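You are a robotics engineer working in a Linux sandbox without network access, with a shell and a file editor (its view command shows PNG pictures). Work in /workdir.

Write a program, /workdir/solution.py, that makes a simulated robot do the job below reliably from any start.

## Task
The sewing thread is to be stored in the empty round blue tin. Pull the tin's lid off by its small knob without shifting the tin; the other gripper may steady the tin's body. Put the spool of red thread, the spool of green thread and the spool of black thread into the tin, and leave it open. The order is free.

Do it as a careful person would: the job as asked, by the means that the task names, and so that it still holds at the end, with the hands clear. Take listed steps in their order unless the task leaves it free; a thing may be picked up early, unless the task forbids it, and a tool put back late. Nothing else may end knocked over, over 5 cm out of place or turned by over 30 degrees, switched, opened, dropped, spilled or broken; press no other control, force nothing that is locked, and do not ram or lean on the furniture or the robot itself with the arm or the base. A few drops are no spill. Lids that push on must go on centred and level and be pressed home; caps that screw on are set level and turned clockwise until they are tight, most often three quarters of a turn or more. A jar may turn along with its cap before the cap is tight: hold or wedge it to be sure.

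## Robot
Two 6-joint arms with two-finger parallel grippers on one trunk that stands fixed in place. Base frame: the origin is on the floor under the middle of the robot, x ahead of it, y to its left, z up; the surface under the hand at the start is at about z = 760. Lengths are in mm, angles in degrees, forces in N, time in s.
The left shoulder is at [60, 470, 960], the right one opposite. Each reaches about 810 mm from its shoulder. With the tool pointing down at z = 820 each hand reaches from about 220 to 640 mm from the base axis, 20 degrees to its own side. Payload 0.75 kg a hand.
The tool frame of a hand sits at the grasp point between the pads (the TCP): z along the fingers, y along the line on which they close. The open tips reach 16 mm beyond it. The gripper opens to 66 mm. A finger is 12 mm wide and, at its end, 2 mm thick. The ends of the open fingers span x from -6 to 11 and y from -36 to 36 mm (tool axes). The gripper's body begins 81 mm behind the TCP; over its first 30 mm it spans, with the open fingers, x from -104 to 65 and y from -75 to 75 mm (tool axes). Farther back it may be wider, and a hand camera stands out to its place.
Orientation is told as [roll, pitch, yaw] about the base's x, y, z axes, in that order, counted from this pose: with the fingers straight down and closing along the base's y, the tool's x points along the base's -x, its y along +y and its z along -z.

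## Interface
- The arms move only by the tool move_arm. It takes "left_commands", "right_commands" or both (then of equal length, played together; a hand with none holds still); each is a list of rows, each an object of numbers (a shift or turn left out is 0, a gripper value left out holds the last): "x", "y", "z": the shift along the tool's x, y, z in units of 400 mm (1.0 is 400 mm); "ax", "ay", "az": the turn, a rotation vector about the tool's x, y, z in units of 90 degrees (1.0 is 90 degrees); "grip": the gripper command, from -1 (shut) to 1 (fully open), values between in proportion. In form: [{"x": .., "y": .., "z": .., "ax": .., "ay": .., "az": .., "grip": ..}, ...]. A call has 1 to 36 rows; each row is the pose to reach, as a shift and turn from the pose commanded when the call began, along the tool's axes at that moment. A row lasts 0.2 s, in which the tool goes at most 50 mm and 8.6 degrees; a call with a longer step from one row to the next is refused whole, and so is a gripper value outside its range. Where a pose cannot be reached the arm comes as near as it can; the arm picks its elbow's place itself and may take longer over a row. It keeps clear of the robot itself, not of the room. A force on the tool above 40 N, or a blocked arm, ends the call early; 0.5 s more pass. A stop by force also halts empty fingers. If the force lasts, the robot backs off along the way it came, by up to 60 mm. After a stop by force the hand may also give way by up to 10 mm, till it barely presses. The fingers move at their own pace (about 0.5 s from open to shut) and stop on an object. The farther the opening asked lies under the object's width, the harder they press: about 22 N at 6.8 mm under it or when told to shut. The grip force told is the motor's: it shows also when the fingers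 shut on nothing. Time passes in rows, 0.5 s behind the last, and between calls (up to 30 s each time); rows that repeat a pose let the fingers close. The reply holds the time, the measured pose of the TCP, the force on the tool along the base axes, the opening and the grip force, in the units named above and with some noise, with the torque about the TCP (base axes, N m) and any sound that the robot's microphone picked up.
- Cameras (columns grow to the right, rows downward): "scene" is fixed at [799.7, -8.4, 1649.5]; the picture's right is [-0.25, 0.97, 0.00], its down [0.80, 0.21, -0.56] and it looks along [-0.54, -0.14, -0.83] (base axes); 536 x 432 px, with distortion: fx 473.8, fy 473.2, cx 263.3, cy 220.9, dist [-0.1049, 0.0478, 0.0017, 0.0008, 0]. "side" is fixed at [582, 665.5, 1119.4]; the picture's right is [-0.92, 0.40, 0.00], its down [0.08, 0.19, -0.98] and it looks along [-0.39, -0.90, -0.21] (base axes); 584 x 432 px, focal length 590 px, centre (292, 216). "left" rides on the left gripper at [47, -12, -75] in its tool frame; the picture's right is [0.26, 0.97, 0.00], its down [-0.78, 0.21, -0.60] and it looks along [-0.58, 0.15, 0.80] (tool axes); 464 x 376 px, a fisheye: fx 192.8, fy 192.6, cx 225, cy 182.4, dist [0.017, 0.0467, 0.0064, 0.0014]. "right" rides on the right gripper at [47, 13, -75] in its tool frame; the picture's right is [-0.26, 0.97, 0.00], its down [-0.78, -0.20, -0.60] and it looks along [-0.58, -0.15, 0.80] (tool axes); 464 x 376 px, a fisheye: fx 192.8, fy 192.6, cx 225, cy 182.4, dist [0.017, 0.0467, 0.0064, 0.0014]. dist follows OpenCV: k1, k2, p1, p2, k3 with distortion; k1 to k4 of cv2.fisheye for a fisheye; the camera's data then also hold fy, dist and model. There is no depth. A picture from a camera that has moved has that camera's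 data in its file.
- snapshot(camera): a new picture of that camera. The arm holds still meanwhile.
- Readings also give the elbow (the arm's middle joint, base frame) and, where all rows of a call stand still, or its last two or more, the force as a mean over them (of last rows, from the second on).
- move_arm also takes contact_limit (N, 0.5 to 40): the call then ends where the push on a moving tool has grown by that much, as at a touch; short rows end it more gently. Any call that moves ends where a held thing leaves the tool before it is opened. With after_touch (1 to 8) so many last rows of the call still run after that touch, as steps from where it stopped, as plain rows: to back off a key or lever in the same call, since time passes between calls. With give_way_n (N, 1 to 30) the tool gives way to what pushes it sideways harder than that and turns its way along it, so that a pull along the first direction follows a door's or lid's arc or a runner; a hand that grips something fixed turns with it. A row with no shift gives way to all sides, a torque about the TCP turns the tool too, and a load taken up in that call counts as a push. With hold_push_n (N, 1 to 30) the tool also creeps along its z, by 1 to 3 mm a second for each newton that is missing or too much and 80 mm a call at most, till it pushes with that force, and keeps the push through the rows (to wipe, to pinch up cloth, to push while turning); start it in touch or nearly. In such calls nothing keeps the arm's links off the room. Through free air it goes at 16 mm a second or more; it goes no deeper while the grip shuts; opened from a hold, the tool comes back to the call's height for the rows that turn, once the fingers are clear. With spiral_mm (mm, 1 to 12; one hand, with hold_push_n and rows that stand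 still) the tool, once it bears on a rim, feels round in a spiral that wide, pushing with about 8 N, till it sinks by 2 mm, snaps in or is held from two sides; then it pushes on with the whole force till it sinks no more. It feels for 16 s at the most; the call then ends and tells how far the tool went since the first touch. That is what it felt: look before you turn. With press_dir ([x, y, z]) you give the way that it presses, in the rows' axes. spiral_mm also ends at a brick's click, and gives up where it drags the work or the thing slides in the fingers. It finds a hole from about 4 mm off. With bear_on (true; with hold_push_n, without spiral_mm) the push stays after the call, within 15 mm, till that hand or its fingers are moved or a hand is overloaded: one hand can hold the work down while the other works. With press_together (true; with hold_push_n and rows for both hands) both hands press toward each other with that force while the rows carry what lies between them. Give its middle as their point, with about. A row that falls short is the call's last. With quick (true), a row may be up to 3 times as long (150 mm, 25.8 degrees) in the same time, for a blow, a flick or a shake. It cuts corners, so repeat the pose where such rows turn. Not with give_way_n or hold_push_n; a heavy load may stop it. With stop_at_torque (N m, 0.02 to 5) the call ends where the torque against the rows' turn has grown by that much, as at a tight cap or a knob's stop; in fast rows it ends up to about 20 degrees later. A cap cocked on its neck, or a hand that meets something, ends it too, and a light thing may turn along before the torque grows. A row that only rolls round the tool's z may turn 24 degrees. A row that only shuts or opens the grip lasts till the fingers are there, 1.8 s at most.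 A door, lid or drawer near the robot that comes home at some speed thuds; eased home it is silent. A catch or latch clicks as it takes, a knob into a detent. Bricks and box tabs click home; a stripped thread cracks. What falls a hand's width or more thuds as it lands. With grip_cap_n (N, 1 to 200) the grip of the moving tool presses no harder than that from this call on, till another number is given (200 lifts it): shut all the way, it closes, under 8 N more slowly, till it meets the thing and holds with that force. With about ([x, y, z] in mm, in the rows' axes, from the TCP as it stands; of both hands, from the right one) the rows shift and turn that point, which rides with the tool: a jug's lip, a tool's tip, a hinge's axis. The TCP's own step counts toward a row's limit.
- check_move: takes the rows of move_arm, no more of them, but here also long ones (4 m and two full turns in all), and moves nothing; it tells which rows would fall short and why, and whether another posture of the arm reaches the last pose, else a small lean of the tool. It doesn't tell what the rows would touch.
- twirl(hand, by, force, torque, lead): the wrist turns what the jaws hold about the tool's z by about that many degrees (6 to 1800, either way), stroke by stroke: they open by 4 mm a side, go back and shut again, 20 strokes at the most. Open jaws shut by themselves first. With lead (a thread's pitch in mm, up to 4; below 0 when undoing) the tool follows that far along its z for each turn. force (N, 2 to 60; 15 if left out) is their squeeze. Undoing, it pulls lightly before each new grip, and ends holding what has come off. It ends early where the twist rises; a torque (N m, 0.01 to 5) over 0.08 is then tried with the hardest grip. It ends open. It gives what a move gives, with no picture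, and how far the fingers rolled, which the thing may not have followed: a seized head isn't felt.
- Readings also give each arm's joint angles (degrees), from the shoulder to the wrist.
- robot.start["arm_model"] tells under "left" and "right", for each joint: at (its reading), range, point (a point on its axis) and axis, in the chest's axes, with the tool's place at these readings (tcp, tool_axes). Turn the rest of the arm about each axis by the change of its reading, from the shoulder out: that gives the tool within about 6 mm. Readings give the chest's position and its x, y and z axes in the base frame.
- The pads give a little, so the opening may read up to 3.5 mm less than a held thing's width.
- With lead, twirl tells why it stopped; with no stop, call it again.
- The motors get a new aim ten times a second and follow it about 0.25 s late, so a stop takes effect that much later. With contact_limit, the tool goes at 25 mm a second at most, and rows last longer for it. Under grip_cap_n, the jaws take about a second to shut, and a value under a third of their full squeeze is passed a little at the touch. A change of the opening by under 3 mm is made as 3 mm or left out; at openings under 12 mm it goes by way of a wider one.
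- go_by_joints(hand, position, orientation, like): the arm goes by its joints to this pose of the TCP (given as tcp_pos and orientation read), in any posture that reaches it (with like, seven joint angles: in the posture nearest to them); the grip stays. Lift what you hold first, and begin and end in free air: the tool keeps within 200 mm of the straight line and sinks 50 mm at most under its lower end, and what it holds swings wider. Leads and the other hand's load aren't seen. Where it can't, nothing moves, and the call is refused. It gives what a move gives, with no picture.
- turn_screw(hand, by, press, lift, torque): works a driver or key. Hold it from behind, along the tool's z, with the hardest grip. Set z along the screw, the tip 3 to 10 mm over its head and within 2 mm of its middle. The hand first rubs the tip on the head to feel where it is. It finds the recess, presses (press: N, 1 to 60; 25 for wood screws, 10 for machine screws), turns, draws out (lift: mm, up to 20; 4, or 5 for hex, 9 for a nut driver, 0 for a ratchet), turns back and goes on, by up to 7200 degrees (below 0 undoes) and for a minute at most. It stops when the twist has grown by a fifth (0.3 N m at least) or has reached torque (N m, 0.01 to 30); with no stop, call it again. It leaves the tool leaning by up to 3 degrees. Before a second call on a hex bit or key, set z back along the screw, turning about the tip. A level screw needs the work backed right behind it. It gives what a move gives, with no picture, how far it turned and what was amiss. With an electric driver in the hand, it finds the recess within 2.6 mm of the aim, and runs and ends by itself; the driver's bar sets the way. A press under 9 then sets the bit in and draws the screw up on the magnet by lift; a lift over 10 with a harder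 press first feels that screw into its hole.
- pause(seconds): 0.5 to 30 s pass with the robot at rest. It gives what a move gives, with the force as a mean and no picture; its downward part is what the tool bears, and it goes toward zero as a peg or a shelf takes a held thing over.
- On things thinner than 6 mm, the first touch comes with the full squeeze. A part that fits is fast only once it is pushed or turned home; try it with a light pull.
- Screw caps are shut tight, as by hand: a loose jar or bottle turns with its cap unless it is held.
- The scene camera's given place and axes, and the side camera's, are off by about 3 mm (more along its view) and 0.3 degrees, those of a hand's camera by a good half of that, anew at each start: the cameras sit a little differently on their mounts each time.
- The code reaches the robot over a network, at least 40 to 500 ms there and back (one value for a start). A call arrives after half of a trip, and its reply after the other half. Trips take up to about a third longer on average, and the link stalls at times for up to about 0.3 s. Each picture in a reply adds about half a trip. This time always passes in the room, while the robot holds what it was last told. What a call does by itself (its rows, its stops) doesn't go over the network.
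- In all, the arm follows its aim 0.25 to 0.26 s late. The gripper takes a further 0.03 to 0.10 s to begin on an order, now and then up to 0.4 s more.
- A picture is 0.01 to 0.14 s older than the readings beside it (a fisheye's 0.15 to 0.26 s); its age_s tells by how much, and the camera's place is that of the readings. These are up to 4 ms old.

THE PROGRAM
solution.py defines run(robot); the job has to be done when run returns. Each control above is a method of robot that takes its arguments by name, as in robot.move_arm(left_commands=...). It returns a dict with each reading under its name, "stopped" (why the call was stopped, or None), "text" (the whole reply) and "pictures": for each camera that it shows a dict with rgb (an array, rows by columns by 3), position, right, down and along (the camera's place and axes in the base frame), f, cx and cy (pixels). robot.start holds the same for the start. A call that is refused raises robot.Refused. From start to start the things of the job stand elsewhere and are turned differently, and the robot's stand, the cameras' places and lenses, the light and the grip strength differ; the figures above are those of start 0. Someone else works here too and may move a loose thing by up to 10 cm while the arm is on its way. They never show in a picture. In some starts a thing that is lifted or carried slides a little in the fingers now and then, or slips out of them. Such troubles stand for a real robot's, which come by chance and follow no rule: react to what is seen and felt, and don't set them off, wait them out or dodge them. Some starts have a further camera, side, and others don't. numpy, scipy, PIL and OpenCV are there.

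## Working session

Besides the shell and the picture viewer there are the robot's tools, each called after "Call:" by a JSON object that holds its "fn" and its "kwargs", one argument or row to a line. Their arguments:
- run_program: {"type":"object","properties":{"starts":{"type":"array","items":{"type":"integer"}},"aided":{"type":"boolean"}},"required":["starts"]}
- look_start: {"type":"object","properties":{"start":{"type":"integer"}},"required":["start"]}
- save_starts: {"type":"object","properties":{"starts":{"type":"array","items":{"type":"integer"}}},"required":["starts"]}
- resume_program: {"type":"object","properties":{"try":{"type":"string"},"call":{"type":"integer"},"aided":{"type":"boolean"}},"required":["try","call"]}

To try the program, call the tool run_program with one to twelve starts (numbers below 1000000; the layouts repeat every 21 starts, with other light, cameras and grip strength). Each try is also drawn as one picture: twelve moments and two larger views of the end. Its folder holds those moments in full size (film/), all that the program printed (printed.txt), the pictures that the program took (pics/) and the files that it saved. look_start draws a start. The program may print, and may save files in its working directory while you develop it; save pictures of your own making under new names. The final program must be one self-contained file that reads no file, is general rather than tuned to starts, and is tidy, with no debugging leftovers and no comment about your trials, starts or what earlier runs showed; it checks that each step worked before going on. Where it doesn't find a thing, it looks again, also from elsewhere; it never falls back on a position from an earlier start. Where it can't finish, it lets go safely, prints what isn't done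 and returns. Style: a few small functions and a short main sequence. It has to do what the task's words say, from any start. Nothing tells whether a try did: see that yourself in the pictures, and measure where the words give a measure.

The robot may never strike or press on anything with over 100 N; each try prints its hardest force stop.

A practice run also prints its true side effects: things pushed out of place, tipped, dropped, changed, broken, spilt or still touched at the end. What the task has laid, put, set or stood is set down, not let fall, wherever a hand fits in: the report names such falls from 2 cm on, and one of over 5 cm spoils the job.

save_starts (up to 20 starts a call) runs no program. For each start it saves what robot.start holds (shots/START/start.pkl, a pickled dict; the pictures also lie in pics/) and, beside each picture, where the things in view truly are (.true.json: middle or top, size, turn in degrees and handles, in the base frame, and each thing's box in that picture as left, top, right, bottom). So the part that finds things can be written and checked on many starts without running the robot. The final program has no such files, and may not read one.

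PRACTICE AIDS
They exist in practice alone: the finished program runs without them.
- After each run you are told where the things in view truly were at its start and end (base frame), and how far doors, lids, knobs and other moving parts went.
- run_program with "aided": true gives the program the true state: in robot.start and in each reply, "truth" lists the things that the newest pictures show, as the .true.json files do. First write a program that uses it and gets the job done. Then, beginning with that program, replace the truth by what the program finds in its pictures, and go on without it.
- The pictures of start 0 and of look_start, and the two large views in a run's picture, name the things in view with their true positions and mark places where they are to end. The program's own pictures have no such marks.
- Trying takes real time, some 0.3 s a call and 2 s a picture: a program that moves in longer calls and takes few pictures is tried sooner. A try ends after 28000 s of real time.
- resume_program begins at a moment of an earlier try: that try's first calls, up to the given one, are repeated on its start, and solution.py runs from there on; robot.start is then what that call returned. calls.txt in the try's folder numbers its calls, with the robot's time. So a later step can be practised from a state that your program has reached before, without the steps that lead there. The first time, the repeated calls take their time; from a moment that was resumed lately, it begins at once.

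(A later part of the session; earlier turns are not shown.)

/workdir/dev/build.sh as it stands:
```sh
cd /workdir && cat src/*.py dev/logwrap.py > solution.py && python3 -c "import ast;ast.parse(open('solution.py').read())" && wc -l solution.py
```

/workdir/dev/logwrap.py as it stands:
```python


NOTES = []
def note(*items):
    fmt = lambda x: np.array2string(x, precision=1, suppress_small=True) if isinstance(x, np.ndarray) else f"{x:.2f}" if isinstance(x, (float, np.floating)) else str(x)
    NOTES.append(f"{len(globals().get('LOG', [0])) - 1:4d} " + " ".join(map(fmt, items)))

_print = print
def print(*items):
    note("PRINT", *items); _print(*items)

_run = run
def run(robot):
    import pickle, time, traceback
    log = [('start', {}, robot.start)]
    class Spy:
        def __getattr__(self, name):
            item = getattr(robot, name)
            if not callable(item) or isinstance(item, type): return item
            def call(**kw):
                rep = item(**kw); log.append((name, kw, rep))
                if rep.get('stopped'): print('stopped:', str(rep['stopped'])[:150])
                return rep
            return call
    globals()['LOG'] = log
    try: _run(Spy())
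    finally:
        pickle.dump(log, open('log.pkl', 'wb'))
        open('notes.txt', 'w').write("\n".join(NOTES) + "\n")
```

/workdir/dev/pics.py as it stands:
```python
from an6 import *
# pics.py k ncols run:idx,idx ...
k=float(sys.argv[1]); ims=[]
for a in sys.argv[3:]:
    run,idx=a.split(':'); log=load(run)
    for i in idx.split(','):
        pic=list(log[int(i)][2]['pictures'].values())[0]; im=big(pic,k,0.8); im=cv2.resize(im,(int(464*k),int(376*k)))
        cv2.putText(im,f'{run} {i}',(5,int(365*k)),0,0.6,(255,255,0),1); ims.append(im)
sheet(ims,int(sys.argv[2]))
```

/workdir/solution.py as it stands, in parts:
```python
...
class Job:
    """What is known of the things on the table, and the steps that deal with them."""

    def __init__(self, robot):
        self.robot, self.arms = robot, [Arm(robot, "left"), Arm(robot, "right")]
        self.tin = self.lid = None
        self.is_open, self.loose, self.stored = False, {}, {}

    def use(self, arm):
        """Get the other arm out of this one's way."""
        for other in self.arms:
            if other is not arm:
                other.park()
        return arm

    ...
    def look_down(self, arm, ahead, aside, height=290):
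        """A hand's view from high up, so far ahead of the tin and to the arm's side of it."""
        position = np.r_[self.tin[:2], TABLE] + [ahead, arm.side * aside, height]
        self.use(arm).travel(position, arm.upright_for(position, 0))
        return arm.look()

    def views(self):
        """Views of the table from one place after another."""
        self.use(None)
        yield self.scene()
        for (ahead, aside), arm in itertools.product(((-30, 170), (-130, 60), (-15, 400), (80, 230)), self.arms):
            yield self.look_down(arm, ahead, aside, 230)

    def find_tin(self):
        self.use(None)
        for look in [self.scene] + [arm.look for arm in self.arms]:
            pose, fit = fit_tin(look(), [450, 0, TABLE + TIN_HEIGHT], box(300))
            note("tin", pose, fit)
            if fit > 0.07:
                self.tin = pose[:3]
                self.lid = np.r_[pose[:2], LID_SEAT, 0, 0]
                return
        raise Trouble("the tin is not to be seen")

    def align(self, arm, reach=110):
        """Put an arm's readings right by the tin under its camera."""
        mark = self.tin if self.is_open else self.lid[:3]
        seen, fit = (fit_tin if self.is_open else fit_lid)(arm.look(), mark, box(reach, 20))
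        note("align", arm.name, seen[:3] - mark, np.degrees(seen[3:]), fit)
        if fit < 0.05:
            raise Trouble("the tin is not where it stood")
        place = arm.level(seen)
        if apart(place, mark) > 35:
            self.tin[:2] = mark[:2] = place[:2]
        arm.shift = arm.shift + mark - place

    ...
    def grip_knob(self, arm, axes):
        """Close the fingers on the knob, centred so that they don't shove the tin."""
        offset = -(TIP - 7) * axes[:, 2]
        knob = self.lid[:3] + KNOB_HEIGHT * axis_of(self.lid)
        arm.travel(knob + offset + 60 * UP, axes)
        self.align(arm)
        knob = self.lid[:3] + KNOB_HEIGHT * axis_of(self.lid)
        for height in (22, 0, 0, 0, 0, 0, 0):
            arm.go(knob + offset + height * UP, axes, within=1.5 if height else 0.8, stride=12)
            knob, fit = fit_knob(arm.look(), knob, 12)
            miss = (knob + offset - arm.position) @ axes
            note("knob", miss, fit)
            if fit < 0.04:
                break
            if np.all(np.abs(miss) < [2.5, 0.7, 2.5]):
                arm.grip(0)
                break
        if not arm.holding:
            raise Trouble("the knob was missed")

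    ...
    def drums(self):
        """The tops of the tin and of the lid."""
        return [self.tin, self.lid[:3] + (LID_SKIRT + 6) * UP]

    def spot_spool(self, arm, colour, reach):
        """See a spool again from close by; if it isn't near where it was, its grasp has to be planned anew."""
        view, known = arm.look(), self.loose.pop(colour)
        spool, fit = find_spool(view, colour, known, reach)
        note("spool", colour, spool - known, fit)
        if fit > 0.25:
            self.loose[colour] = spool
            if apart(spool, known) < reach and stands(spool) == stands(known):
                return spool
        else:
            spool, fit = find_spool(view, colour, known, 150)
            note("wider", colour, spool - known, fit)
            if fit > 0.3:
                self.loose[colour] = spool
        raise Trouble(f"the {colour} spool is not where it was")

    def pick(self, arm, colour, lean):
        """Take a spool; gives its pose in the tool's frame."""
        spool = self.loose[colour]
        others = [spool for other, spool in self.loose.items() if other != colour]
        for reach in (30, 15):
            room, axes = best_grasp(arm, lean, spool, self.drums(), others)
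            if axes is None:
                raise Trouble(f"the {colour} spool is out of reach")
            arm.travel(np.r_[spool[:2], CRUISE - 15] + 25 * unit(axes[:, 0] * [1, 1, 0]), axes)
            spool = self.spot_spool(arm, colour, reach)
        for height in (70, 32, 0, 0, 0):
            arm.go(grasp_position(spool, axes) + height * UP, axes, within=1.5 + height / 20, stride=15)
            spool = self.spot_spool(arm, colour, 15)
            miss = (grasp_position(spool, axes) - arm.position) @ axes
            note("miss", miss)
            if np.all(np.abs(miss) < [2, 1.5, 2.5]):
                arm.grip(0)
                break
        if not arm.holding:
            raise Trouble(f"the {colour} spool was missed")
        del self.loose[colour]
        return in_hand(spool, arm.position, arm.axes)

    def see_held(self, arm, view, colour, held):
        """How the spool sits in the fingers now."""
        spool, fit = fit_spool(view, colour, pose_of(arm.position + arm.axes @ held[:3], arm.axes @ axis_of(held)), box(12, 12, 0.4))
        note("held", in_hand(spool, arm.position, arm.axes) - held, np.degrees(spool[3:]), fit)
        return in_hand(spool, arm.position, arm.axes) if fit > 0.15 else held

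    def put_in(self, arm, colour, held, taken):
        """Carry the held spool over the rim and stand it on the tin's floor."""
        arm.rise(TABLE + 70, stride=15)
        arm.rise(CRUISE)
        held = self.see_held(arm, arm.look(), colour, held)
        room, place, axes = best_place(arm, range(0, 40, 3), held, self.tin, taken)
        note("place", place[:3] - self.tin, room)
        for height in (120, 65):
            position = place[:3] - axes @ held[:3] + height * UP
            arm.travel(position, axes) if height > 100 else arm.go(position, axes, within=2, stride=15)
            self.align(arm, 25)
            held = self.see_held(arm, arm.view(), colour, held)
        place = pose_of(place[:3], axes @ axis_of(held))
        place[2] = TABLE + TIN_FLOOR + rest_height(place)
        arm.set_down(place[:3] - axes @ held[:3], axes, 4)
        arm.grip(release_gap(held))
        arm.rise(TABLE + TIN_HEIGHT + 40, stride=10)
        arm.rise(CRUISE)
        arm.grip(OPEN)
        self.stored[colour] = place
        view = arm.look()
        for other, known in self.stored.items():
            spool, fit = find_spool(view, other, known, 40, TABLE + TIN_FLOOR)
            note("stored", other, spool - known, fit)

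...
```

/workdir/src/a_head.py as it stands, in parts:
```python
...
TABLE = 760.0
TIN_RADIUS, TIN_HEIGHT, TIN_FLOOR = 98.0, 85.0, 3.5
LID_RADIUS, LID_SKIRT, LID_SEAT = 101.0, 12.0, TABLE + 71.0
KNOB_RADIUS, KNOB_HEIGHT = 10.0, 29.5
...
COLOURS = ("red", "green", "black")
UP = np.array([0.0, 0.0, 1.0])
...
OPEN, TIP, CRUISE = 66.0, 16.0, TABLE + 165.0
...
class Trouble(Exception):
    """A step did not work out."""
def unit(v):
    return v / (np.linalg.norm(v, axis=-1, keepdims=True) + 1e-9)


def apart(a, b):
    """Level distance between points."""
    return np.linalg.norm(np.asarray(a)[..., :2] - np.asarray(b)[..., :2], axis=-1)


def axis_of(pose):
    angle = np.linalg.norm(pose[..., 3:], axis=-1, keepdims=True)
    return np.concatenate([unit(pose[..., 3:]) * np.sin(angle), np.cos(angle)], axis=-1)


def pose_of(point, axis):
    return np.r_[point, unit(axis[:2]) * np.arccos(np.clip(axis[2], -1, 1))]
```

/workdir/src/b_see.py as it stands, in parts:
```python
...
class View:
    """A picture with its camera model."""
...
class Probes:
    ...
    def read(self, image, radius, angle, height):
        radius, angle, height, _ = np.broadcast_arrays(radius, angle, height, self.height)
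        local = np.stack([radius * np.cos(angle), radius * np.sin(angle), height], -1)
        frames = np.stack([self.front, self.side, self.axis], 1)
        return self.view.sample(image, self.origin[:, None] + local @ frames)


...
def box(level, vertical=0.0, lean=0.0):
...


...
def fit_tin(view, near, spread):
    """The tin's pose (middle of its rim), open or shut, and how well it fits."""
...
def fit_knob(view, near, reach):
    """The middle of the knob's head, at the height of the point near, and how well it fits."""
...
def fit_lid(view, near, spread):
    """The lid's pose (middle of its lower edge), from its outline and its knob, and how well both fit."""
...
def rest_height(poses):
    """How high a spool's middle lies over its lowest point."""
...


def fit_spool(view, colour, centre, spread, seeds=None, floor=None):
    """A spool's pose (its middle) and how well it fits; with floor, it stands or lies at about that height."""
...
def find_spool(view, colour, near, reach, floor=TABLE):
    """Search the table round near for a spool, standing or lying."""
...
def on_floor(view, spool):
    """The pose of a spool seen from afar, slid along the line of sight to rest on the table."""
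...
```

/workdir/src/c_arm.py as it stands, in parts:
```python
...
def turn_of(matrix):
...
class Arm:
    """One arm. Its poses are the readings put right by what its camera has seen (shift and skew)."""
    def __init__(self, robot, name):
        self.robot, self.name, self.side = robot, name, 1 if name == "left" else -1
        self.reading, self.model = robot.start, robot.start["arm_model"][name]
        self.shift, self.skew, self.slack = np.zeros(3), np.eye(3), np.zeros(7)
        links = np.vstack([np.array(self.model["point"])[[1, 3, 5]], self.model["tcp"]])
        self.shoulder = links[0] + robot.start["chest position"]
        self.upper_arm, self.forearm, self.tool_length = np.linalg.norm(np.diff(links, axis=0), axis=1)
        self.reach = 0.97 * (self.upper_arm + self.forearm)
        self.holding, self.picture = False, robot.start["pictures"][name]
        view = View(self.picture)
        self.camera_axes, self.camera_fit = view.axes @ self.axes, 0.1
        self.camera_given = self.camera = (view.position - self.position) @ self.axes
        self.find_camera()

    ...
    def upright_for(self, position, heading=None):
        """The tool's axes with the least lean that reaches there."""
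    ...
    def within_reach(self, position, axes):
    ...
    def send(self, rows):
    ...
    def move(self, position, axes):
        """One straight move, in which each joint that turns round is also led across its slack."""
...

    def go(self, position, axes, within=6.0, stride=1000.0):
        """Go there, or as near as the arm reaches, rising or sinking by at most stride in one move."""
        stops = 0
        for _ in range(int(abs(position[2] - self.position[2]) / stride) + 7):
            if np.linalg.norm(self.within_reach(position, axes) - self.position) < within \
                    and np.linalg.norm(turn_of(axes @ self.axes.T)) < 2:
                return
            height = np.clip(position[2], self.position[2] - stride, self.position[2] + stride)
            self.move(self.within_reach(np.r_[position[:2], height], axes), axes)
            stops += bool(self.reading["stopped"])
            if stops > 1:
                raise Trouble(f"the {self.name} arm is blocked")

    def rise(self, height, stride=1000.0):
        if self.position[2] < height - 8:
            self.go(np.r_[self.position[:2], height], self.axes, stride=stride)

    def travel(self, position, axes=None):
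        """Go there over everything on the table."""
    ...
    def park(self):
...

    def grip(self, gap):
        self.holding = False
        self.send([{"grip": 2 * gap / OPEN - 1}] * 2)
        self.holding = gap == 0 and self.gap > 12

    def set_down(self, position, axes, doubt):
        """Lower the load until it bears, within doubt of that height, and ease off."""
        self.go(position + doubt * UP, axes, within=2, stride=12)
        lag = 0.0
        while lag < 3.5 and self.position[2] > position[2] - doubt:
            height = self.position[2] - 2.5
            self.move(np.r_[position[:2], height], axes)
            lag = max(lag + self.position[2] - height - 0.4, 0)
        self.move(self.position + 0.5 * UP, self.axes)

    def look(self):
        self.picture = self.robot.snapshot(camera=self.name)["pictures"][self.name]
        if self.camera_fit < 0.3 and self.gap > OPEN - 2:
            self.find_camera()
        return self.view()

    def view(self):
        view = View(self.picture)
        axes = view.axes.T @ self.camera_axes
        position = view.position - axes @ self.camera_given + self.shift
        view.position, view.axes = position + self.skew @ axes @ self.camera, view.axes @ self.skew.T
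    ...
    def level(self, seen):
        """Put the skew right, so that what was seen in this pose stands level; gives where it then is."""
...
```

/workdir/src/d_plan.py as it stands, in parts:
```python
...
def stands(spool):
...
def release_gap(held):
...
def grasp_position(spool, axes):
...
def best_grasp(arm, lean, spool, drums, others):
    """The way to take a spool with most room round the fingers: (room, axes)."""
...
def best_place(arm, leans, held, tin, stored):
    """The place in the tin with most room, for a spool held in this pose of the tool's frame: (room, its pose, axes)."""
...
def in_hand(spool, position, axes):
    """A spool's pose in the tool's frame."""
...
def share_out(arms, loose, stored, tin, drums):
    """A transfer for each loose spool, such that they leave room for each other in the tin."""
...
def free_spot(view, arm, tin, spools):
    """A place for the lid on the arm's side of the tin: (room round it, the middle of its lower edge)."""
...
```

View /workdir/dev/t.png

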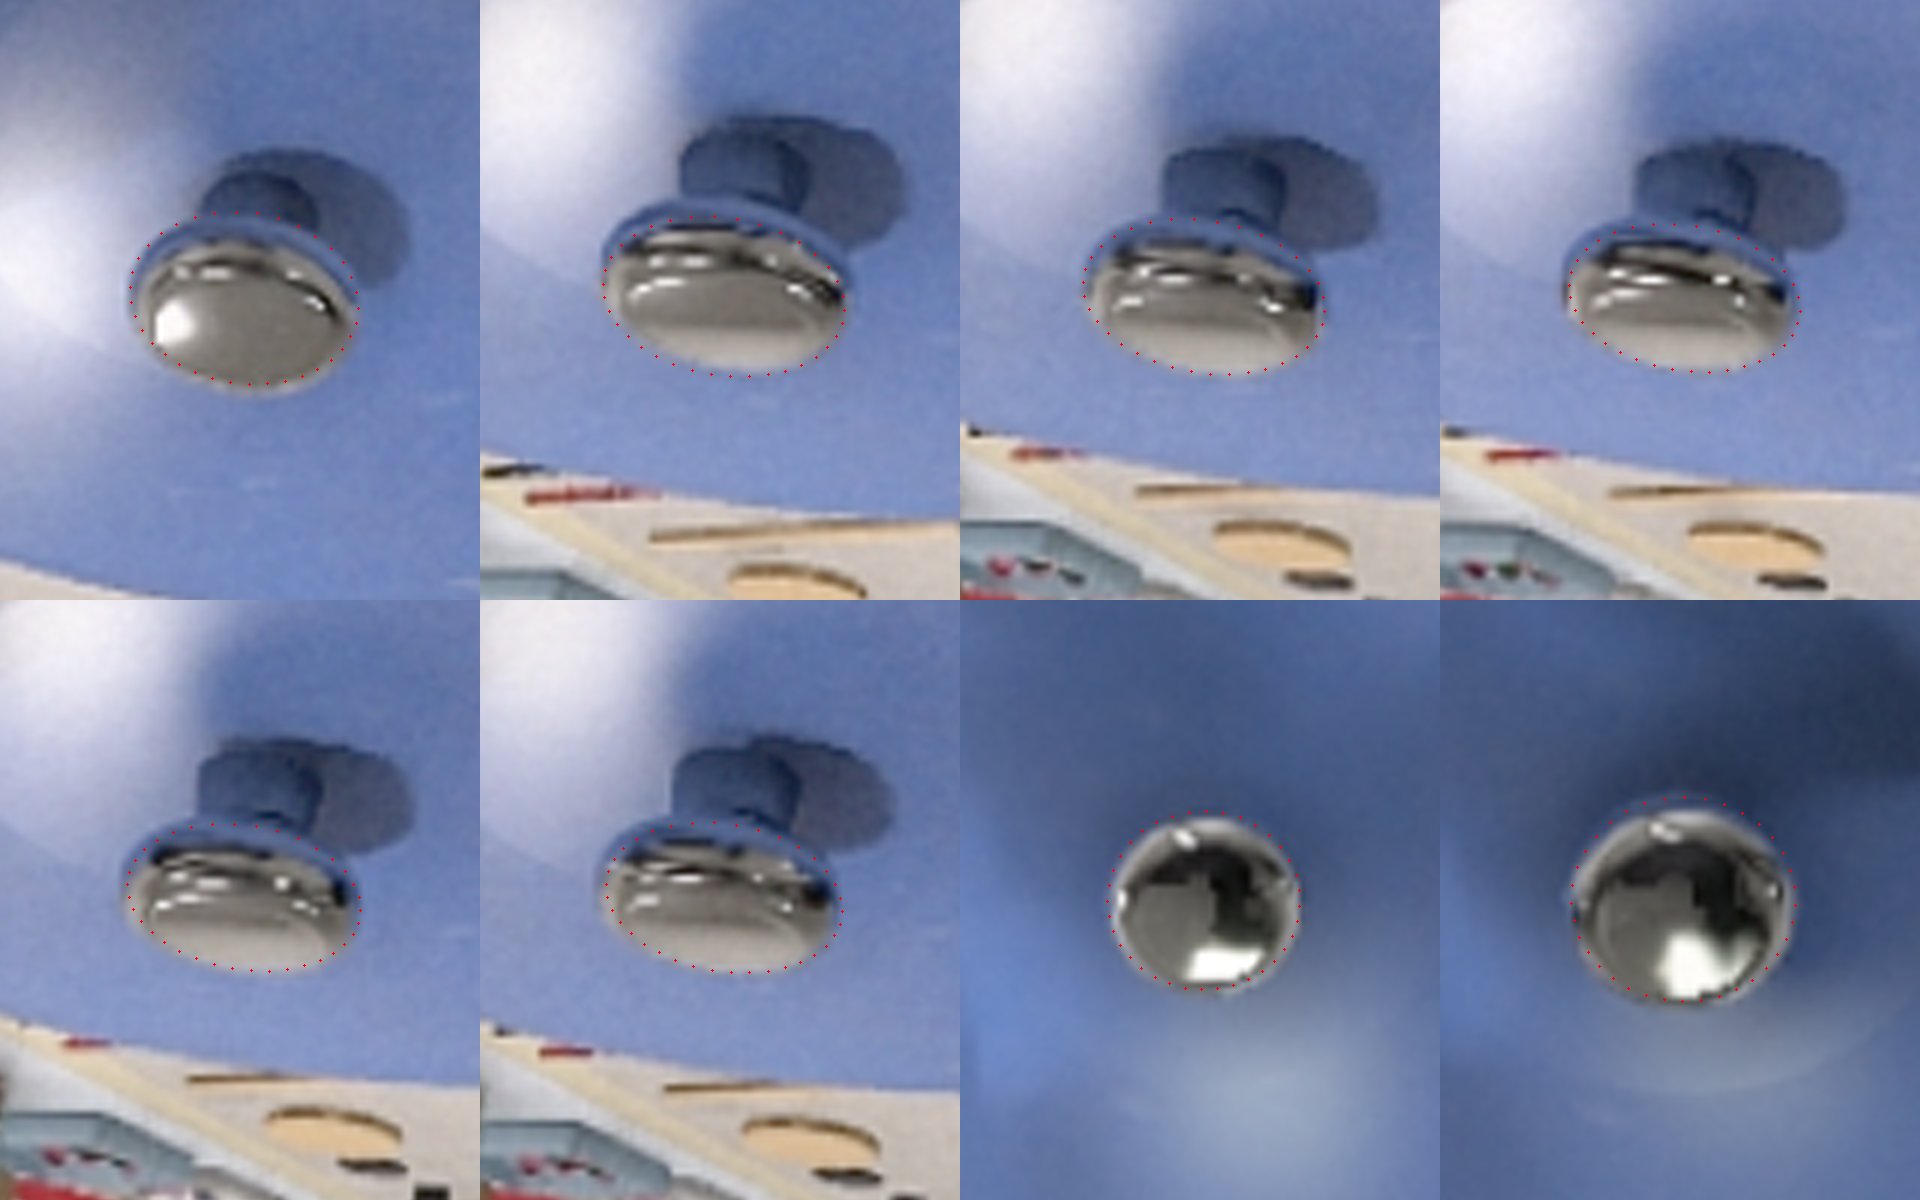

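```bash
cd /workdir; python3 - <<'E'
s=open('src/c_arm.py').read()
a=s.index("    def go(self"); b=s.index("    def rise(self")
s=s[:a]+'''    def go(self, position, axes, within=6.0, stride=1000.0):
        """Go there, or as near as the arm reaches, rising or sinking by at most stride in one move."""
        stalls = 0
        for _ in range(int(abs(position[2] - self.position[2]) / stride) + 7):
            if np.linalg.norm(self.within_reach(position, axes) - self.position) < within \\
                    and np.linalg.norm(turn_of(axes @ self.axes.T)) < 2:
                return
            height = np.clip(position[2], self.position[2] - stride, self.position[2] + stride)
            goal = self.within_reach(np.r_[position[:2], height], axes)
            way = np.linalg.norm(goal - self.position)
            self.move(goal, axes)
            stalls += bool(self.reading["stopped"]) or np.linalg.norm(goal - self.position) > max(0.8 * way, 8)
            if stalls > 1:
                raise Trouble(f"the {self.name} arm is blocked")

'''+s[b:]
a=s.index("    def grip(self"); b=s.index("    def look(self")
s=s[:a]+'''    def grip(self, gap):
        self.holding = False
        self.send([{"grip": 2 * gap / OPEN - 1}] * 2)
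        self.holding = gap == 0 and self.gap > 12

    def sink(self, position, axes, doubt=12.0):
        """Lower the load until it bears, and ease off; tells whether that was within doubt of the position."""
        lag = 0.0
        while lag < 2.5 and self.position[2] > position[2] - doubt:
            step = np.clip(self.position[2] - position[2] - doubt, 2.5, 10)
            goal = self.position - step * UP
            self.move(*((np.r_[position[:2], goal[2]], axes) if step > 4 else (goal, self.axes)))
            lag = max(lag + self.position[2] - goal[2] - 0.15 * step - 2 * (step > 4), 0)
        self.move(self.position + lag * UP, self.axes)
        note("sunk", self.position - position, lag)
        return self.position[2] < position[2] + doubt + 3

    def let_go(self, gap=OPEN):
        """Open the fingers this far and draw them straight up, clear of everything."""
        self.grip(gap)
        self.rise(TABLE + TIN_HEIGHT + 35, stride=15)
        self.rise(CRUISE)
        self.grip(OPEN)

'''+s[b:]
open('src/c_arm.py','w').write(s)
E
cat > src/e_job.py <<'E'
# ---------------------------------------------------------------- the job

class Job:
    """What is known of the things on the table, and the steps that deal with them."""

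    def __init__(self, robot):
        self.robot, self.arms = robot, [Arm(robot, "left"), Arm(robot, "right")]
        self.tin = self.lid = self.refuge = None
        self.is_open, self.loose, self.stored, self.decoys = False, {}, {}, []

    def use(self, arm):
        """Get the other arm out of this one's way."""
        for other in self.arms:
            if other is not arm:
                other.park()
        return arm

    def clear_hands(self):
        """Set down what a hand still holds where there is room for it, and open both hands."""
        for arm in self.arms:
            if arm.holding:
                position, axes = self.refuge
                arm.travel(np.r_[position[:2], CRUISE], axes)
                arm.sink(position, axes)
            if arm.gap < OPEN - 3:
                arm.let_go(min(arm.gap + 14, OPEN))

    def scene(self):
        self.use(None)
        return View(self.robot.snapshot(camera="scene")["pictures"]["scene"])

    def look_down(self, arm, ahead, aside, height=230):
        """A hand's view from high up, so far ahead of the tin and to the arm's side of it."""
        position = np.r_[self.tin[:2], TABLE] + [ahead, arm.side * aside, height]
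        self.use(arm).travel(position, arm.upright_for(position, 0))
        return arm.look()

    def views(self):
        """Views of the table from one place after another."""
        yield self.scene()
        for (ahead, aside), arm in itertools.product(((-130, 60), (-30, 170), (-15, 400), (80, 230)), self.arms):
            yield self.look_down(arm, ahead, aside)

    def find_tin(self):
        for look in [self.scene] + [arm.look for arm in self.arms]:
            pose, fit = fit_tin(look(), [450, 0, TABLE + TIN_HEIGHT], box(300))
            note("tin", pose, fit)
            if fit > 0.07:
                self.tin = pose[:3]
                return
        raise Trouble("the tin is not to be seen")

    def align(self, arm, reach=110):
        """Put an arm's readings right by the tin under its camera."""
        mark = self.tin if self.is_open else np.r_[self.tin[:2], LID_SEAT]
        seen, fit = (fit_tin if self.is_open else fit_lid)(arm.look(), mark, box(reach, 20))
        note("align", arm.name, seen[:3] - mark, np.degrees(seen[3:]), fit)
        if fit < 0.05 or apart(seen, mark) > 45:
            raise Trouble("the tin is not where it stood")
        arm.shift = arm.shift + mark - arm.level(seen)

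    def seek(self, colours, reach):
        """The spools within reach of the tin's middle; looks from elsewhere until each is seen clearly."""
        found = {colour: (0.15, None) for colour in colours}
        for view in self.views() if found else []:
            for colour in found:
                spool, fit = find_spool(view, colour, self.tin, reach)
                note("seek", colour, spool, fit)
                fit *= 0.5 ** sum(apart(spool, decoy) < 25 for decoy in self.decoys) * (1 if stands(spool) else 0.7)
                if self.is_open or apart(spool, self.tin) > TIN_RADIUS:
                    found[colour] = max(found[colour], (fit, on_floor(view, spool)), key=first)
            if min(map(first, found.values())) > 0.35:
                break
        return {colour: spool for colour, (_, spool) in found.items() if spool is not None}

    def survey(self):
        """See where the tin is, which spools are in it and where the others are."""
        self.find_tin()
        for arm in self.arms if not self.is_open else []:
            self.use(arm).travel(self.tin + 110 * UP - 40 * unit((self.tin - arm.shoulder) * [1, 1, 0]))
            self.align(arm)
        spools = {**self.loose, **self.seek(self.stored, TIN_RADIUS - 10)}
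        spools.update(self.seek([colour for colour in COLOURS if colour not in spools], 420))
        self.stored = {colour: spool for colour, spool in spools.items() if apart(spool, self.tin) < TIN_RADIUS}
        self.loose = {colour: spool for colour, spool in spools.items() if colour not in self.stored}

    def grip_knob(self, arm, axes):
        """Close the fingers on the knob, centred so that they don't shove the tin."""
        knob, offset = np.r_[self.tin[:2], LID_SEAT + KNOB_HEIGHT], -(TIP - 7) * axes[:, 2]
        arm.travel(knob + offset + 60 * UP, axes)
        self.align(arm)
        for height in (22, 0, 0, 0, 0, 0, 0):
            arm.go(knob + offset + height * UP, axes, within=2 if height else 0.8, stride=12)
            knob, fit = fit_knob(arm.look(), knob, 12)
            miss = (knob + offset - arm.position) @ axes
            note("knob", miss, fit)
            if fit < 0.04:
                break
            if np.all(np.abs(miss) < [2.5, 0.8, 2.5]):
                arm.grip(0)
                break
        if not arm.holding:
            raise Trouble("the knob was missed")

    def open_tin(self):
        arm = min(self.arms, key=lambda arm: apart(arm.shoulder, self.tin))
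        room, spot = free_spot(self.look_down(arm, -15, 400, 290), arm, self.tin, list(self.loose.values()))
        note("spot", spot, room)
        self.grip_knob(arm, arm.upright_for(self.tin + 60 * UP))
        start, axes = arm.position, arm.axes
        goal = spot + start - np.r_[self.tin[:2], LID_SEAT]
        self.refuge = goal, axes
        arm.go(start + 27 * UP, axes, within=2, stride=3)
        arm.go(start + 50 * UP, axes)
        self.robot.snapshot(camera="scene")
        arm.go(np.r_[goal[:2], start[2] + 50], axes)
        arm.sink(goal, axes, 16)
        arm.let_go()
        self.lid, self.is_open = spot, True
        note("lid", *fit_lid(arm.look(), spot, box(40, 20)))

    def drums(self):
        """The tops of the tin and of the lid."""
        return [self.tin, self.lid + (LID_SKIRT + 6) * UP]

    def follow(self, arm, colour, reach):
        """See a spool again from close by; where it isn't there, it has to be sought anew."""
        known = self.loose.pop(colour)
        spool, fit = fit_spool(arm.look(), colour, known, box(reach, 12, 0.25), floor=TABLE)
        note("spool", colour, spool - known, fit)
        if fit < 0.22:
            self.decoys.append(known)
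            raise Trouble(f"the {colour} spool is not where it was")
        self.loose[colour] = spool
        return spool

    def pick(self, arm, colour, lean):
        """Take a spool; gives its pose in the tool's frame."""
        spool = self.loose[colour]
        others = [spool for other, spool in self.loose.items() if other != colour]
        for reach in (30, 15):
            room, axes = best_grasp(arm, lean, spool, self.drums(), others)
            note("grasp", room)
            if axes is None:
                raise Trouble(f"the {colour} spool is out of reach")
            arm.travel(np.r_[spool[:2], CRUISE - 15] + 25 * unit(axes[:, 0] * [1, 1, 0]), axes)
            spool = self.follow(arm, colour, reach)
        for height in (70, 32, 0, 0, 0):
            arm.go(grasp_position(spool, axes) + height * UP, axes, within=1.5 + height / 20, stride=15)
            spool = self.follow(arm, colour, 15)
            miss = (grasp_position(spool, axes) - arm.position) @ axes
            note("miss", miss)
            if np.all(np.abs(miss) < [2, 1.5, 2.5]):
                arm.grip(0)
                break
        del self.loose[colour]
        if not arm.holding:
            raise Trouble(f"the {colour} spool was missed")
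        self.refuge = arm.position, arm.axes
        return in_hand(spool, arm.position, arm.axes)

    def see_held(self, arm, view, colour, held):
        """How the spool sits in the fingers now."""
        spool, fit = fit_spool(view, colour, pose_of(arm.position + arm.axes @ held[:3], arm.axes @ axis_of(held)), box(12, 12, 0.4))
        note("held", in_hand(spool, arm.position, arm.axes) - held, np.degrees(spool[3:]), fit)
        return in_hand(spool, arm.position, arm.axes) if fit > 0.15 else held

    def put_in(self, arm, colour, held, taken):
        """Carry the held spool over the rim and stand it on the tin's floor."""
        arm.rise(TABLE + 80, stride=15)
        arm.rise(CRUISE)
        held = self.see_held(arm, arm.look(), colour, held)
        room, place, axes = best_place(arm, range(0, 40, 3), held, self.tin, taken)
        if place is None:
            raise Trouble("the tin is out of reach")
        note("place", place[:3] - self.tin, room)
        for height, reach in ((120, 110), (65, 20)):
            position = place[:3] - axes @ held[:3] + height * UP
            arm.travel(position, axes) if height > 100 else arm.go(position, axes, within=3, stride=15)
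            self.align(arm, reach)
            held = self.see_held(arm, arm.view(), colour, held)
        place = pose_of(place[:3], axes @ axis_of(held))
        place[2] = TABLE + TIN_FLOOR + rest_height(place)
        if not arm.sink(place[:3] - axes @ held[:3], axes):
            raise Trouble(f"something is in the {colour} spool's way")
        self.stored[colour] = place
        arm.let_go(release_gap(held))

    def store_spool(self):
        plans = share_out(self.arms, self.loose, list(self.stored.values()), self.tin, self.drums())
        colour = max(plans, key=lambda colour: plans[colour].room)
        room, arm, lean, _ = plans.pop(colour)
        if arm is None:
            raise Trouble(f"the {colour} spool is out of reach")
        note("plan", colour, arm.name, lean, room)
        held = self.pick(self.use(arm), colour, lean)
        self.put_in(arm, colour, held, list(self.stored.values()) + [plan.place for plan in plans.values() if plan.arm])


def run(robot):
    job = Job(robot)
    for rounds_left in range(12, -1, -1):
        try:
            job.clear_hands()
            job.survey()
            if not rounds_left or job.is_open and not job.loose:
                break
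            job.store_spool() if job.is_open else job.open_tin()
        except (Trouble, robot.Refused) as trouble:
            print("Trouble:", trouble)
    job.use(None)
    undone = ["open the tin"] * (not job.is_open) + [f"store the {colour} spool" for colour in COLOURS if colour not in job.stored]
    print("Not done: " + ", ".join(undone) if undone else "The three spools are in the open tin.")
E
sh dev/build.sh
```

```text
871 solution.py
```

Call:
{"fn": "run_program", "kwargs": {
  "starts": [0,8,2,3],
  "aided": true
}}

```text
start 0: the program ran to its end; ended at 396 s after 256 calls; force stops 0; side effects: none; picture: runs/008_start0/film.png
truly, at the start (base frame, mm): trimmings tin middle [450.0, -100.0, 802.0], turned 90.0 degrees; thread spool middle [339.0, 92.0, 781.0], turned -31.0 degrees; thread spool middle [308.0, -123.0, 781.0], turned 179.0 degrees; thread spool middle [503.0, -361.0, 781.0], turned -118.0 degrees; lid middle [450.0, -100.0, 848.0], turned 90.0 degrees
truly, at the end (base frame, mm): trimmings tin middle [450.0, -100.0, 802.0], turned 90.0 degrees; thread spool middle [492.0, -62.0, 785.0], turned -49.0 degrees; thread spool middle [308.0, -123.0, 781.0], turned 179.0 degrees; thread spool middle [423.0, -115.0, 785.0], turned -88.0 degrees; lid middle [409.0, -549.0, 777.0], turned 89.0 degrees; glue gun plug middle [430.0, 612.0, 774.0], turned 90.0 degrees; outlet switch middle [350.0, 612.0, 765.0], turned to 12.0 degrees (shut -12.0, open 12.0); bead bowl middle [650.0, -500.0, 783.0], turned 90.0 degrees; lid middle [765.0, -470.0, 844.0], turned 90.0 degrees; ornament stand middle [672.0, -680.0, 864.0], turned 90.0 degrees
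truly, parts that move: outlet switch turns from -12 (shut) to 12 (open) degrees: 12 at the start, 12 to 12 on the way, 12 at the end
Trouble: the red spool is out of reach
Trouble: the green spool is out of reach
Trouble: the green spool is out of reach
Trouble: the green spool is out of reach
Trouble: the green spool is out of reach
Trouble: the green spool is out of reach
Trouble: the green spool is out of reach
Trouble: the green spool is out of reach
Trouble: the green spool is out of reach
Not done: store the green spool

start 8: the program ran to its end; ended at 772 s after 625 calls; force stops 0; side effects: none; picture: runs/008_start8/film.png
truly, at the start (base frame, mm): trimmings tin middle [550.0, 0.0, 802.0], turned 90.0 degrees; thread spool middle [519.0, 210.0, 781.0], turned 9.0 degrees; thread spool middle [470.0, -192.0, 781.0], turned -5.0 degrees; thread spool middle [516.0, -138.0, 781.0], turned 138.0 degrees; lid middle [550.0, 0.0, 848.0], turned 90.0 degrees
truly, at the end (base frame, mm): trimmings tin middle [551.0, 2.0, 802.0], turned 90.0 degrees; thread spool middle [543.0, 22.0, 785.0], turned -22.0 degrees; thread spool middle [546.0, -7.0, 785.0], turned 19.0 degrees; thread spool middle [591.0, -11.0, 785.0], turned 113.0 degrees; lid middle [534.0, 420.0, 777.0], turned 92.0 degrees; outlet switch middle [450.0, 712.0, 765.0], turned to 12.0 degrees (shut -12.0, open 12.0); glue gun plug middle [530.0, 712.0, 774.0], turned 90.0 degrees; bead bowl middle [750.0, -400.0, 783.0], turned 90.0 degrees
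truly, parts that move: outlet switch turns from -12 (shut) to 12 (open) degrees: 12 at the start, 12 to 12 on the way, 12 at the end
Trouble: something is in the black spool's way
Trouble: something is in the black spool's way
Trouble: something is in the black spool's way
Trouble: something is in the black spool's way
Trouble: something is in the black spool's way
Trouble: the right arm is blocked
The three spools are in the open tin.

start 2: the program ran to its end; ended at 940 s after 488 calls; force stops 0; side effects: none; picture: runs/008_start2/film.png
truly, at the start (base frame, mm): trimmings tin middle [500.0, 50.0, 802.0], turned 90.0 degrees; thread spool middle [432.0, 191.0, 781.0], turned 53.0 degrees; thread spool middle [364.0, -143.0, 781.0], turned -67.0 degrees; thread spool middle [459.0, -193.0, 781.0], turned -138.0 degrees; lid middle [500.0, 50.0, 848.0], turned 90.0 degrees; bead bowl middle [700.0, -350.0, 783.0], turned 90.0 degrees
truly, at the end (base frame, mm): trimmings tin middle [501.0, 50.0, 802.0], turned 90.0 degrees; thread spool middle [432.0, 191.0, 781.0], turned 53.0 degrees; thread spool middle [550.0, 4.0, 785.0], turned -44.0 degrees; thread spool middle [459.0, -193.0, 781.0], turned -138.0 degrees; lid middle [478.0, 405.0, 777.0], turned 93.0 degrees; outlet switch middle [400.0, 762.0, 765.0], turned to 12.0 degrees (shut -12.0, open 12.0); glue gun plug middle [480.0, 762.0, 774.0], turned 90.0 degrees; bead bowl middle [700.0, -350.0, 783.0], turned 90.0 degrees; ornament stand middle [722.0, -530.0, 864.0], turned 90.0 degrees
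truly, parts that move: outlet switch turns from -12 (shut) to 12 (open) degrees: 12 at the start, 12 to 12 on the way, 12 at the end
Trouble: the red spool is not where it was
Trouble: the red spool is not where it was
Trouble: the red spool is not where it was
Trouble: the red spool is not where it was
Trouble: the red spool is not where it was
Trouble: the red spool is not where it was
Trouble: the red spool is not where it was
Trouble: the red spool is not where it was
Trouble: the red spool is not where it was
Trouble: the red spool is not where it was
Not done: store the red spool, store the black spool

start 3: the program ran to its end; ended at 900 s after 464 calls; force stops 0; side effects: none; picture: runs/008_start3/film.png
truly, at the start (base frame, mm): trimmings tin middle [450.0, -100.0, 802.0], turned 90.0 degrees; thread spool middle [383.0, 97.0, 781.0], turned -107.0 degrees; thread spool middle [394.0, -312.0, 781.0], turned -132.0 degrees; thread spool middle [410.0, -257.0, 781.0], turned 83.0 degrees; lid middle [450.0, -100.0, 848.0], turned 90.0 degrees
truly, at the end (base frame, mm): trimmings tin middle [456.0, -95.0, 802.0], turned 90.0 degrees; thread spool middle [481.0, -30.0, 785.0], turned -84.0 degrees; thread spool middle [522.0, -76.0, 785.0], turned -103.0 degrees; thread spool middle [411.0, -256.0, 781.0], turned 83.0 degrees; lid middle [474.0, -506.0, 777.0], turned 92.0 degrees; glue gun plug middle [430.0, 612.0, 774.0], turned 90.0 degrees; outlet switch middle [350.0, 612.0, 765.0], turned to 12.0 degrees (shut -12.0, open 12.0); bead bowl middle [650.0, -500.0, 783.0], turned 90.0 degrees; lid middle [765.0, -470.0, 844.0], turned 90.0 degrees; ornament stand middle [673.0, -680.0, 864.0], turned 90.0 degrees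; bead jar middle [765.0, -470.0, 804.0], turned 90.0 degrees
truly, parts that move: outlet switch turns from -12 (shut) to 12 (open) degrees: 12 at the start, 12 to 12 on the way, 12 at the end
Trouble: the green spool is not where it was
Trouble: the black spool is not where it was
Trouble: the green spool is not where it was
Trouble: the black spool is not where it was
Trouble: the black spool is not where it was
Trouble: the black spool is not where it was
Trouble: the black spool is not where it was
Trouble: the black spool is not where it was
Trouble: the black spool is not where it was
Not done: store the black spool
```

```bash
cd /workdir/runs; cut -c1-100 008_start0/notes.txt | head -90
```

```text
   3 tin [ 444.9 -102.7  845.     0.     0. ] 0.15
   5 align left [ 2.7 -0.4  0.2] [1.7 1.8] 0.09
   8 align right [ 5.3 -1.1 -4.8] [1.6 2.3] 0.12
  10 seek red [337.2  89.9 780.9   0.   -0. ] 0.74
  10 seek green [ 753.5 -453.6  773.2    0.1   -1.6] 0.04
  10 seek black [ 497.6 -364.   780.8    0.     0. ] 0.85
  12 seek red [328.6  91.2 779.4   0.   -0. ] 0.78
  12 seek green [ 295.3 -122.7  774.9    0.    -0. ] 0.18
  12 seek black [ 476.  -352.7  777.5   -0.     0.1] 0.78
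  15 seek red [327.2  84.5 779.8  -0.    0. ] 1.00
  15 seek green [ 811.2 -510.   769.4   -1.4    0.1] 0.08
  15 seek black [703.1 175.2 774.   -1.   -1.2] 0.26
  18 seek red [ 802.3 -272.8  771.7    1.2   -1.1] 0.05
  18 seek green [ 444.9 -102.7  781.5    0.     0. ] 0.00
  18 seek black [526.9 220.  774.8   1.5  -0.4] 0.37
  21 seek red [ 854.6 -440.5  775.    -1.6    0.2] 0.35
  21 seek green [ 854.1 -442.2  773.5    1.5   -0.6] 0.26
  21 seek black [ 501.  -362.6  780.6   -0.     0. ] 0.86
  24 seek red [334.1  74.5 766.6  -0.1  -1.7] 0.22
  24 seek green [ 444.9 -102.7  781.5    0.     0. ] 0.00
  24 seek black [519.7 210.5 774.3  -1.6  -0.3] 0.34
  27 seek red [ 734.8 -453.3  771.6    0.2   -1.6] 0.21
  27 seek green [ 769.1 -471.2  770.3   -0.5   -1.3] 0.08
  27 seek black [ 489.8 -357.5  779.9    0.    -0. ] 0.88
  30 seek red [ 729.6 -362.5  770.1   -0.5   -1.7] 0.06
  30 seek green [ 444.9 -102.7  781.5    0.     0. ] 0.00
  30 seek black [698.   33.2 774.2  -1.5  -0.3] 0.29
  33 seek red [ 849.2 -443.4  773.7    1.5   -0.5] 0.31
  33 seek green [ 849.2 -443.8  774.9    1.4   -0.9] 0.30
  33 seek black [ 619.3 -476.9  773.5   -1.5   -0.4] 0.34
  35 spot [ 408.9 -554.7  760. ] 27.06
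  37 align right [ 1.5 -2.2  1.1] [ 0.2 -0.3] 0.17
  41 knob [ 3.6 -0.7 23.8] 0.17
  44 knob [-1.7  0.1  0.2] 0.15
  80 sunk [0.  0.  1.8] 3.00
  90 lid [ 394.6 -542.4  761.4    0.    -0. ] 0.16
  92 tin [ 446.9 -102.   845.     0.     0. ] 0.09
  92 plan black right 0 16.58
  92 grasp 22.00
  95 spool black [ 3.6 -3.3 -1.4  0.   0. ] 0.56
  95 grasp 22.00
  99 spool black [-0.5 -0.2  0.4  0.   0. ] 0.52
 103 spool black [ 0.8 -0.7  3.4 -0.  -0. ] 0.34
 103 miss [ 0.2 -0.8 66.1]
 107 spool black [ 1.4 -0.1 -1.4 -0.   0. ] 0.46
 107 miss [-2.2 -0.1 32.3]
 113 spool black [-0.1 -0.3 -0.5 -0.   0. ] 0.55
 113 miss [-0.1  0.7 -0.6]
 119 held [-1.2 -0.3 -0.  -0.6  1.8] [0.6 0.5] 0.54
 119 place [-27.5 -16.5 -59.8] 16.55
 121 align right [-5.2  0.9 -2. ] [-0.4  0.6] 0.25
 121 held [ 0.5  0.9 -1.8  0.4 -1.5] [ 0.2 -0.2] 0.61
 127 align right [ 1.9 -5.3  0.4] [-0.4 -1.1] 0.20
 127 held [-0.   0.1  0.4 -0.4  1. ] [0.7 1.5] 0.65
 139 sunk [1.5 2.  3.8] 3.95
 150 tin [ 446.9 -102.1  845.     0.     0. ] 0.09
 151 seek black [ 417.7 -118.4  781.1    0.     0. ] 0.76
 151 plan red right 15 16.56
 151 grasp 22.00
 153 spool red [10.7  8.6 -0.1 -0.  -0. ] 0.70
 153 grasp -inf
 153 PRINT Trouble: the red spool is out of reach
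 155 tin [ 446.9 -102.1  845.     0.     0. ] 0.09
 156 seek black [ 417.9 -118.2  781.6    0.     0. ] 0.77
 156 plan red right 18 16.35
 156 grasp 22.00
 159 spool red [ 2.7 -2.7 -0.9  0.   0. ] 0.66
 159 grasp 22.00
 160 spool red [-0.7 -2.8  1.3 -0.   0. ] 0.63
 165 spool red [-0.7  1.2  1.2  0.  -0. ] 0.56
 165 miss [21.1  1.8 65.5]
 169 spool red [-0.5  1.6 -1.3 -0.   0. ] 0.66
 169 miss [ 9.   0.2 32.3]
 173 spool red [-0.1  1.6 -0.6  0.   0. ] 0.66
 173 miss [-0.1 -0.2  0.9]
 179 held [ 0.5  1.1 -3.9 -0.1 -0.2] [-1.  -2.2] 0.82
 179 place [ 38.5  38.5 -59.6] 17.31
 181 align right [ 3.8 -4.9  0.3] [-0.5  1.2] 0.16
 181 held [-0.7 -0.9  2.3  0.  -0.1] [ 0.8 -2.6] 0.81
 187 align right [-2.9  3.1  0.7] [-0.2  0.1] 0.11
 187 held [ 0.2  0.5  0.2 -0.   0.1] [-0.3 -0.5] 0.77
 200 sunk [3.2 1.3 0.5] 4.15
 211 tin [ 447.  -102.1  845.     0.     0. ] 0.09
 212 seek black [ 417.7 -118.3  781.3    0.     0. ] 0.76
 212 seek red [ 447.  -102.1  781.5    0.     0. ] 0.00
 215 seek black [ 408.2 -113.1  779.7   -0.    -0. ] 0.81
 215 seek red [475.7 -61.5 779.4  -0.   -0. ] 0.63
 215 PRINT Trouble: the green spool is out of reach
 217 tin [ 447.  -102.1  845.     0.     0. ] 0.09
 218 seek black [ 417.7 -118.3  781.3    0.     0. ] 0.77
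```

```bash
cd /workdir/runs; cut -c1-100 008_start2/notes.txt | head -75
```

```text
   3 tin [499.4  59.4 845.    0.    0. ] 0.17
   5 align left [  6.6 -16.5  -0.6] [-3.  -1.7] 0.11
   8 align right [  2.9 -11.5   1.6] [0.8 0.9] 0.12
  10 seek red [790.4 -71.4 780.3   0.1  -0.2] 0.17
  10 seek green [ 362.4 -138.3  781.2   -0.    -0. ] 0.87
  10 seek black [ 459.1 -189.5  782.    -0.    -0. ] 0.86
  12 seek red [441.9 198.3 779.2  -0.   -0. ] 0.45
  12 seek green [ 351.9 -137.4  780.2   -0.     0. ] 0.73
  12 seek black [ 446.7 -196.6  779.9   -0.     0.1] 0.76
  14 spot [475.4 419.4 760. ] 26.62
  16 align left [1.3 0.3 3.5] [-0.5 -0.5] 0.11
  21 knob [ 5.4 -0.8 20.6] 0.11
  25 knob [ 0.9 -0.5  0.2] 0.10
  62 sunk [ 3.1 -2.2  0.3] 3.75
  72 lid [474.7 426.1 756.3   0.   -0. ] 0.11
  74 tin [500.5  56.9 845.    0.    0. ] 0.25
  74 plan green left 36 15.71
  74 grasp 22.00
  77 spool green [-4.2 -1.4  1.4 -0.   0. ] 0.61
  77 grasp 22.00
  81 spool green [ 0.3 -1.2 -1.5  0.  -0. ] 0.61
  86 spool green [-0.8  2.3  1.6  0.  -0. ] 0.61
  86 miss [42.5  1.3 54.1]
  90 spool green [-1.9  0.1  0.4 -0.   0. ] 0.58
  90 miss [21.1 -2.2 26.1]
  97 spool green [-0.5  0.2  0.9 -0.  -0. ] 0.60
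  97 miss [-0.1 -0.1 -2.1]
 103 held [-0.6  0.6 -1.3 -0.  -0.1] [-2.3  2.3] 0.72
 103 place [ 44.  -44.  -59.8] 17.75
 106 align left [-1.   5.7  0.2] [-0.9 -0.5] 0.09
 106 held [1.2 0.1 1.3 0.  0. ] [ 0.8 -0.4] 0.71
 111 align left [ 1.3 -3.8  0.5] [ 0.7 -0.5] 0.06
 111 held [-0.4  0.3 -0.9  0.  -0. ] [-1.5 -0.7] 0.50
 120 sunk [ 0.1 -0.2  9.6] 2.95
 132 tin [500.5  56.9 845.    0.    0. ] 0.25
 133 seek green [500.5  56.9 781.5   0.    0. ] 0.00
 135 seek green [500.5  56.9 781.5   0.    0. ] 0.00
 138 seek green [544.7  17.7 780.4  -0.    0. ] 0.70
 138 plan red left 0 15.60
 139 grasp 21.40
 142 spool red [-9.8  1.6 -4.  -0.   0. ] 0.14
 142 PRINT Trouble: the red spool is not where it was
 146 tin [500.4  56.9 845.    0.    0. ] 0.25
 147 seek green [500.4  56.9 781.5   0.    0. ] 0.00
 149 seek green [500.4  56.9 781.5   0.    0. ] 0.00
 152 seek green [544.8  17.7 781.7  -0.    0. ] 0.67
 154 seek red [790.6 -71.  779.6   0.1  -0.2] 0.17
 156 seek red [436.6 189.3 779.4  -0.    0. ] 0.44
 159 seek red [418.7 201.4 779.1   0.   -0. ] 0.94
 159 plan red left 0 16.43
 160 grasp 22.00
 163 spool red [13.8 -3.  -2.7 -0.   0. ] 0.33
 163 grasp 21.40
 168 spool red [-0.4  1.8  0.4 -0.   0. ] 0.20
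 168 PRINT Trouble: the red spool is not where it was
 172 tin [500.4  56.9 845.    0.    0. ] 0.25
 173 seek green [500.4  56.9 781.5   0.    0. ] 0.00
 175 seek green [500.4  56.9 781.5   0.    0. ] 0.00
 178 seek green [545.3  17.6 780.   -0.    0. ] 0.64
 180 seek red [790.3 -71.8 780.9   0.1  -0.2] 0.16
 182 seek red [437.  189.5 778.   -0.    0. ] 0.44
 185 seek red [417.8 200.8 779.8   0.   -0. ] 0.96
 188 seek red [ 855.6 -167.3  781.9    0.    -0. ] 0.03
 191 seek red [ 890.6 -269.7  772.4   -1.5    0.2] 0.33
 194 seek red [409.5 215.4 779.7   0.    0. ] 0.79
 194 plan red left 0 15.90
 194 grasp 22.00
 196 spool red [ 20.1 -20.8  -2.2  -0.   -0. ] 0.39
 196 grasp 21.70
 199 spool red [ 1.1  1.6 -1.1 -0.  -0. ] 0.23
 203 spool red [ 1.   1.2  0.8 -0.  -0. ] 0.12
 203 PRINT Trouble: the red spool is not where it was
 207 tin [500.5  56.8 845.    0.    0. ] 0.25
 208 seek green [500.5  56.8 781.5   0.    0. ] 0.00
 210 seek green [500.5  56.8 781.5   0.    0. ] 0.00
```

```bash
cd /workdir/dev; python3 pics.py 1.0 4 008_start2:142,163,168,203,133,135,106,111 008_start0:12,15,21,27; grep -n "spool black\|spool green\|PRINT" ../runs/008_start3/notes.txt | cut -c1-90 | head -30
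```

```text
19:  79 spool green [ 2.8  1.4 -1.9 -0.  -0. ] 0.41
21:  81 spool green [ 0.3  0.2 -0.4  0.  -0. ] 0.40
22:  86 spool green [-1.  -0.1  0.5 -0.  -0. ] 0.18
23:  86 PRINT Trouble: the green spool is not where it was
49: 152 spool black [  3.  -13.3   0.5   0.1   0.1] 0.29
51: 157 spool black [ 1.6  4.5  0.4 -0.1 -0.2] 0.33
52: 161 spool black [-2.2 -7.7 -0.3  0.1  0.2] 0.21
53: 161 PRINT Trouble: the black spool is not where it was
61: 175 spool green [-2.1  2.6 -1.8 -0.2 -0. ] 0.10
62: 175 PRINT Trouble: the green spool is not where it was
77: 209 spool black [  2.7 -12.6  -0.2   0.    0.1] 0.28
79: 213 spool black [ 2.7  5.  -1.1 -0.1 -0.2] 0.33
80: 217 spool black [-4.  -8.6  0.2  0.1  0.2] 0.21
81: 217 PRINT Trouble: the black spool is not where it was
96: 252 spool green [-2.  -6.3 -2.7 -0.1 -0.1] 0.54
98: 256 spool green [-1.5 -0.4  0.   0.   0. ] 0.53
99: 260 spool green [-2.1 -2.2  0.3 -0.   0. ] 0.56
101: 264 spool green [-2.4 -2.8  0.4  0.   0. ] 0.63
103: 267 spool green [-1.8 -1.9  0.3  0.  -0. ] 0.69
105: 269 spool green [ 0.1 -0.3  0.1  0.  -0. ] 0.68
121: 308 spool black [  8.2 -13.8 -11.   -0.2   0.2] -0.00
122: 308 PRINT Trouble: the black spool is not where it was
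137: 335 spool black [-15.7 -19.5   2.3  -0.2   0.1] 0.17
138: 335 PRINT Trouble: the black spool is not where it was
153: 364 spool black [-14.6 -19.5   0.7  -0.2   0.1] 0.17
154: 364 PRINT Trouble: the black spool is not where it was
171: 399 spool black [-14.6 -20.   -2.2   0.1   0.1] -0.00
172: 399 PRINT Trouble: the black spool is not where it was
189: 432 spool black [-15.9 -20.1   3.   -0.2   0.1] 0.18
190: 432 PRINT Trouble: the black spool is not where it was
```

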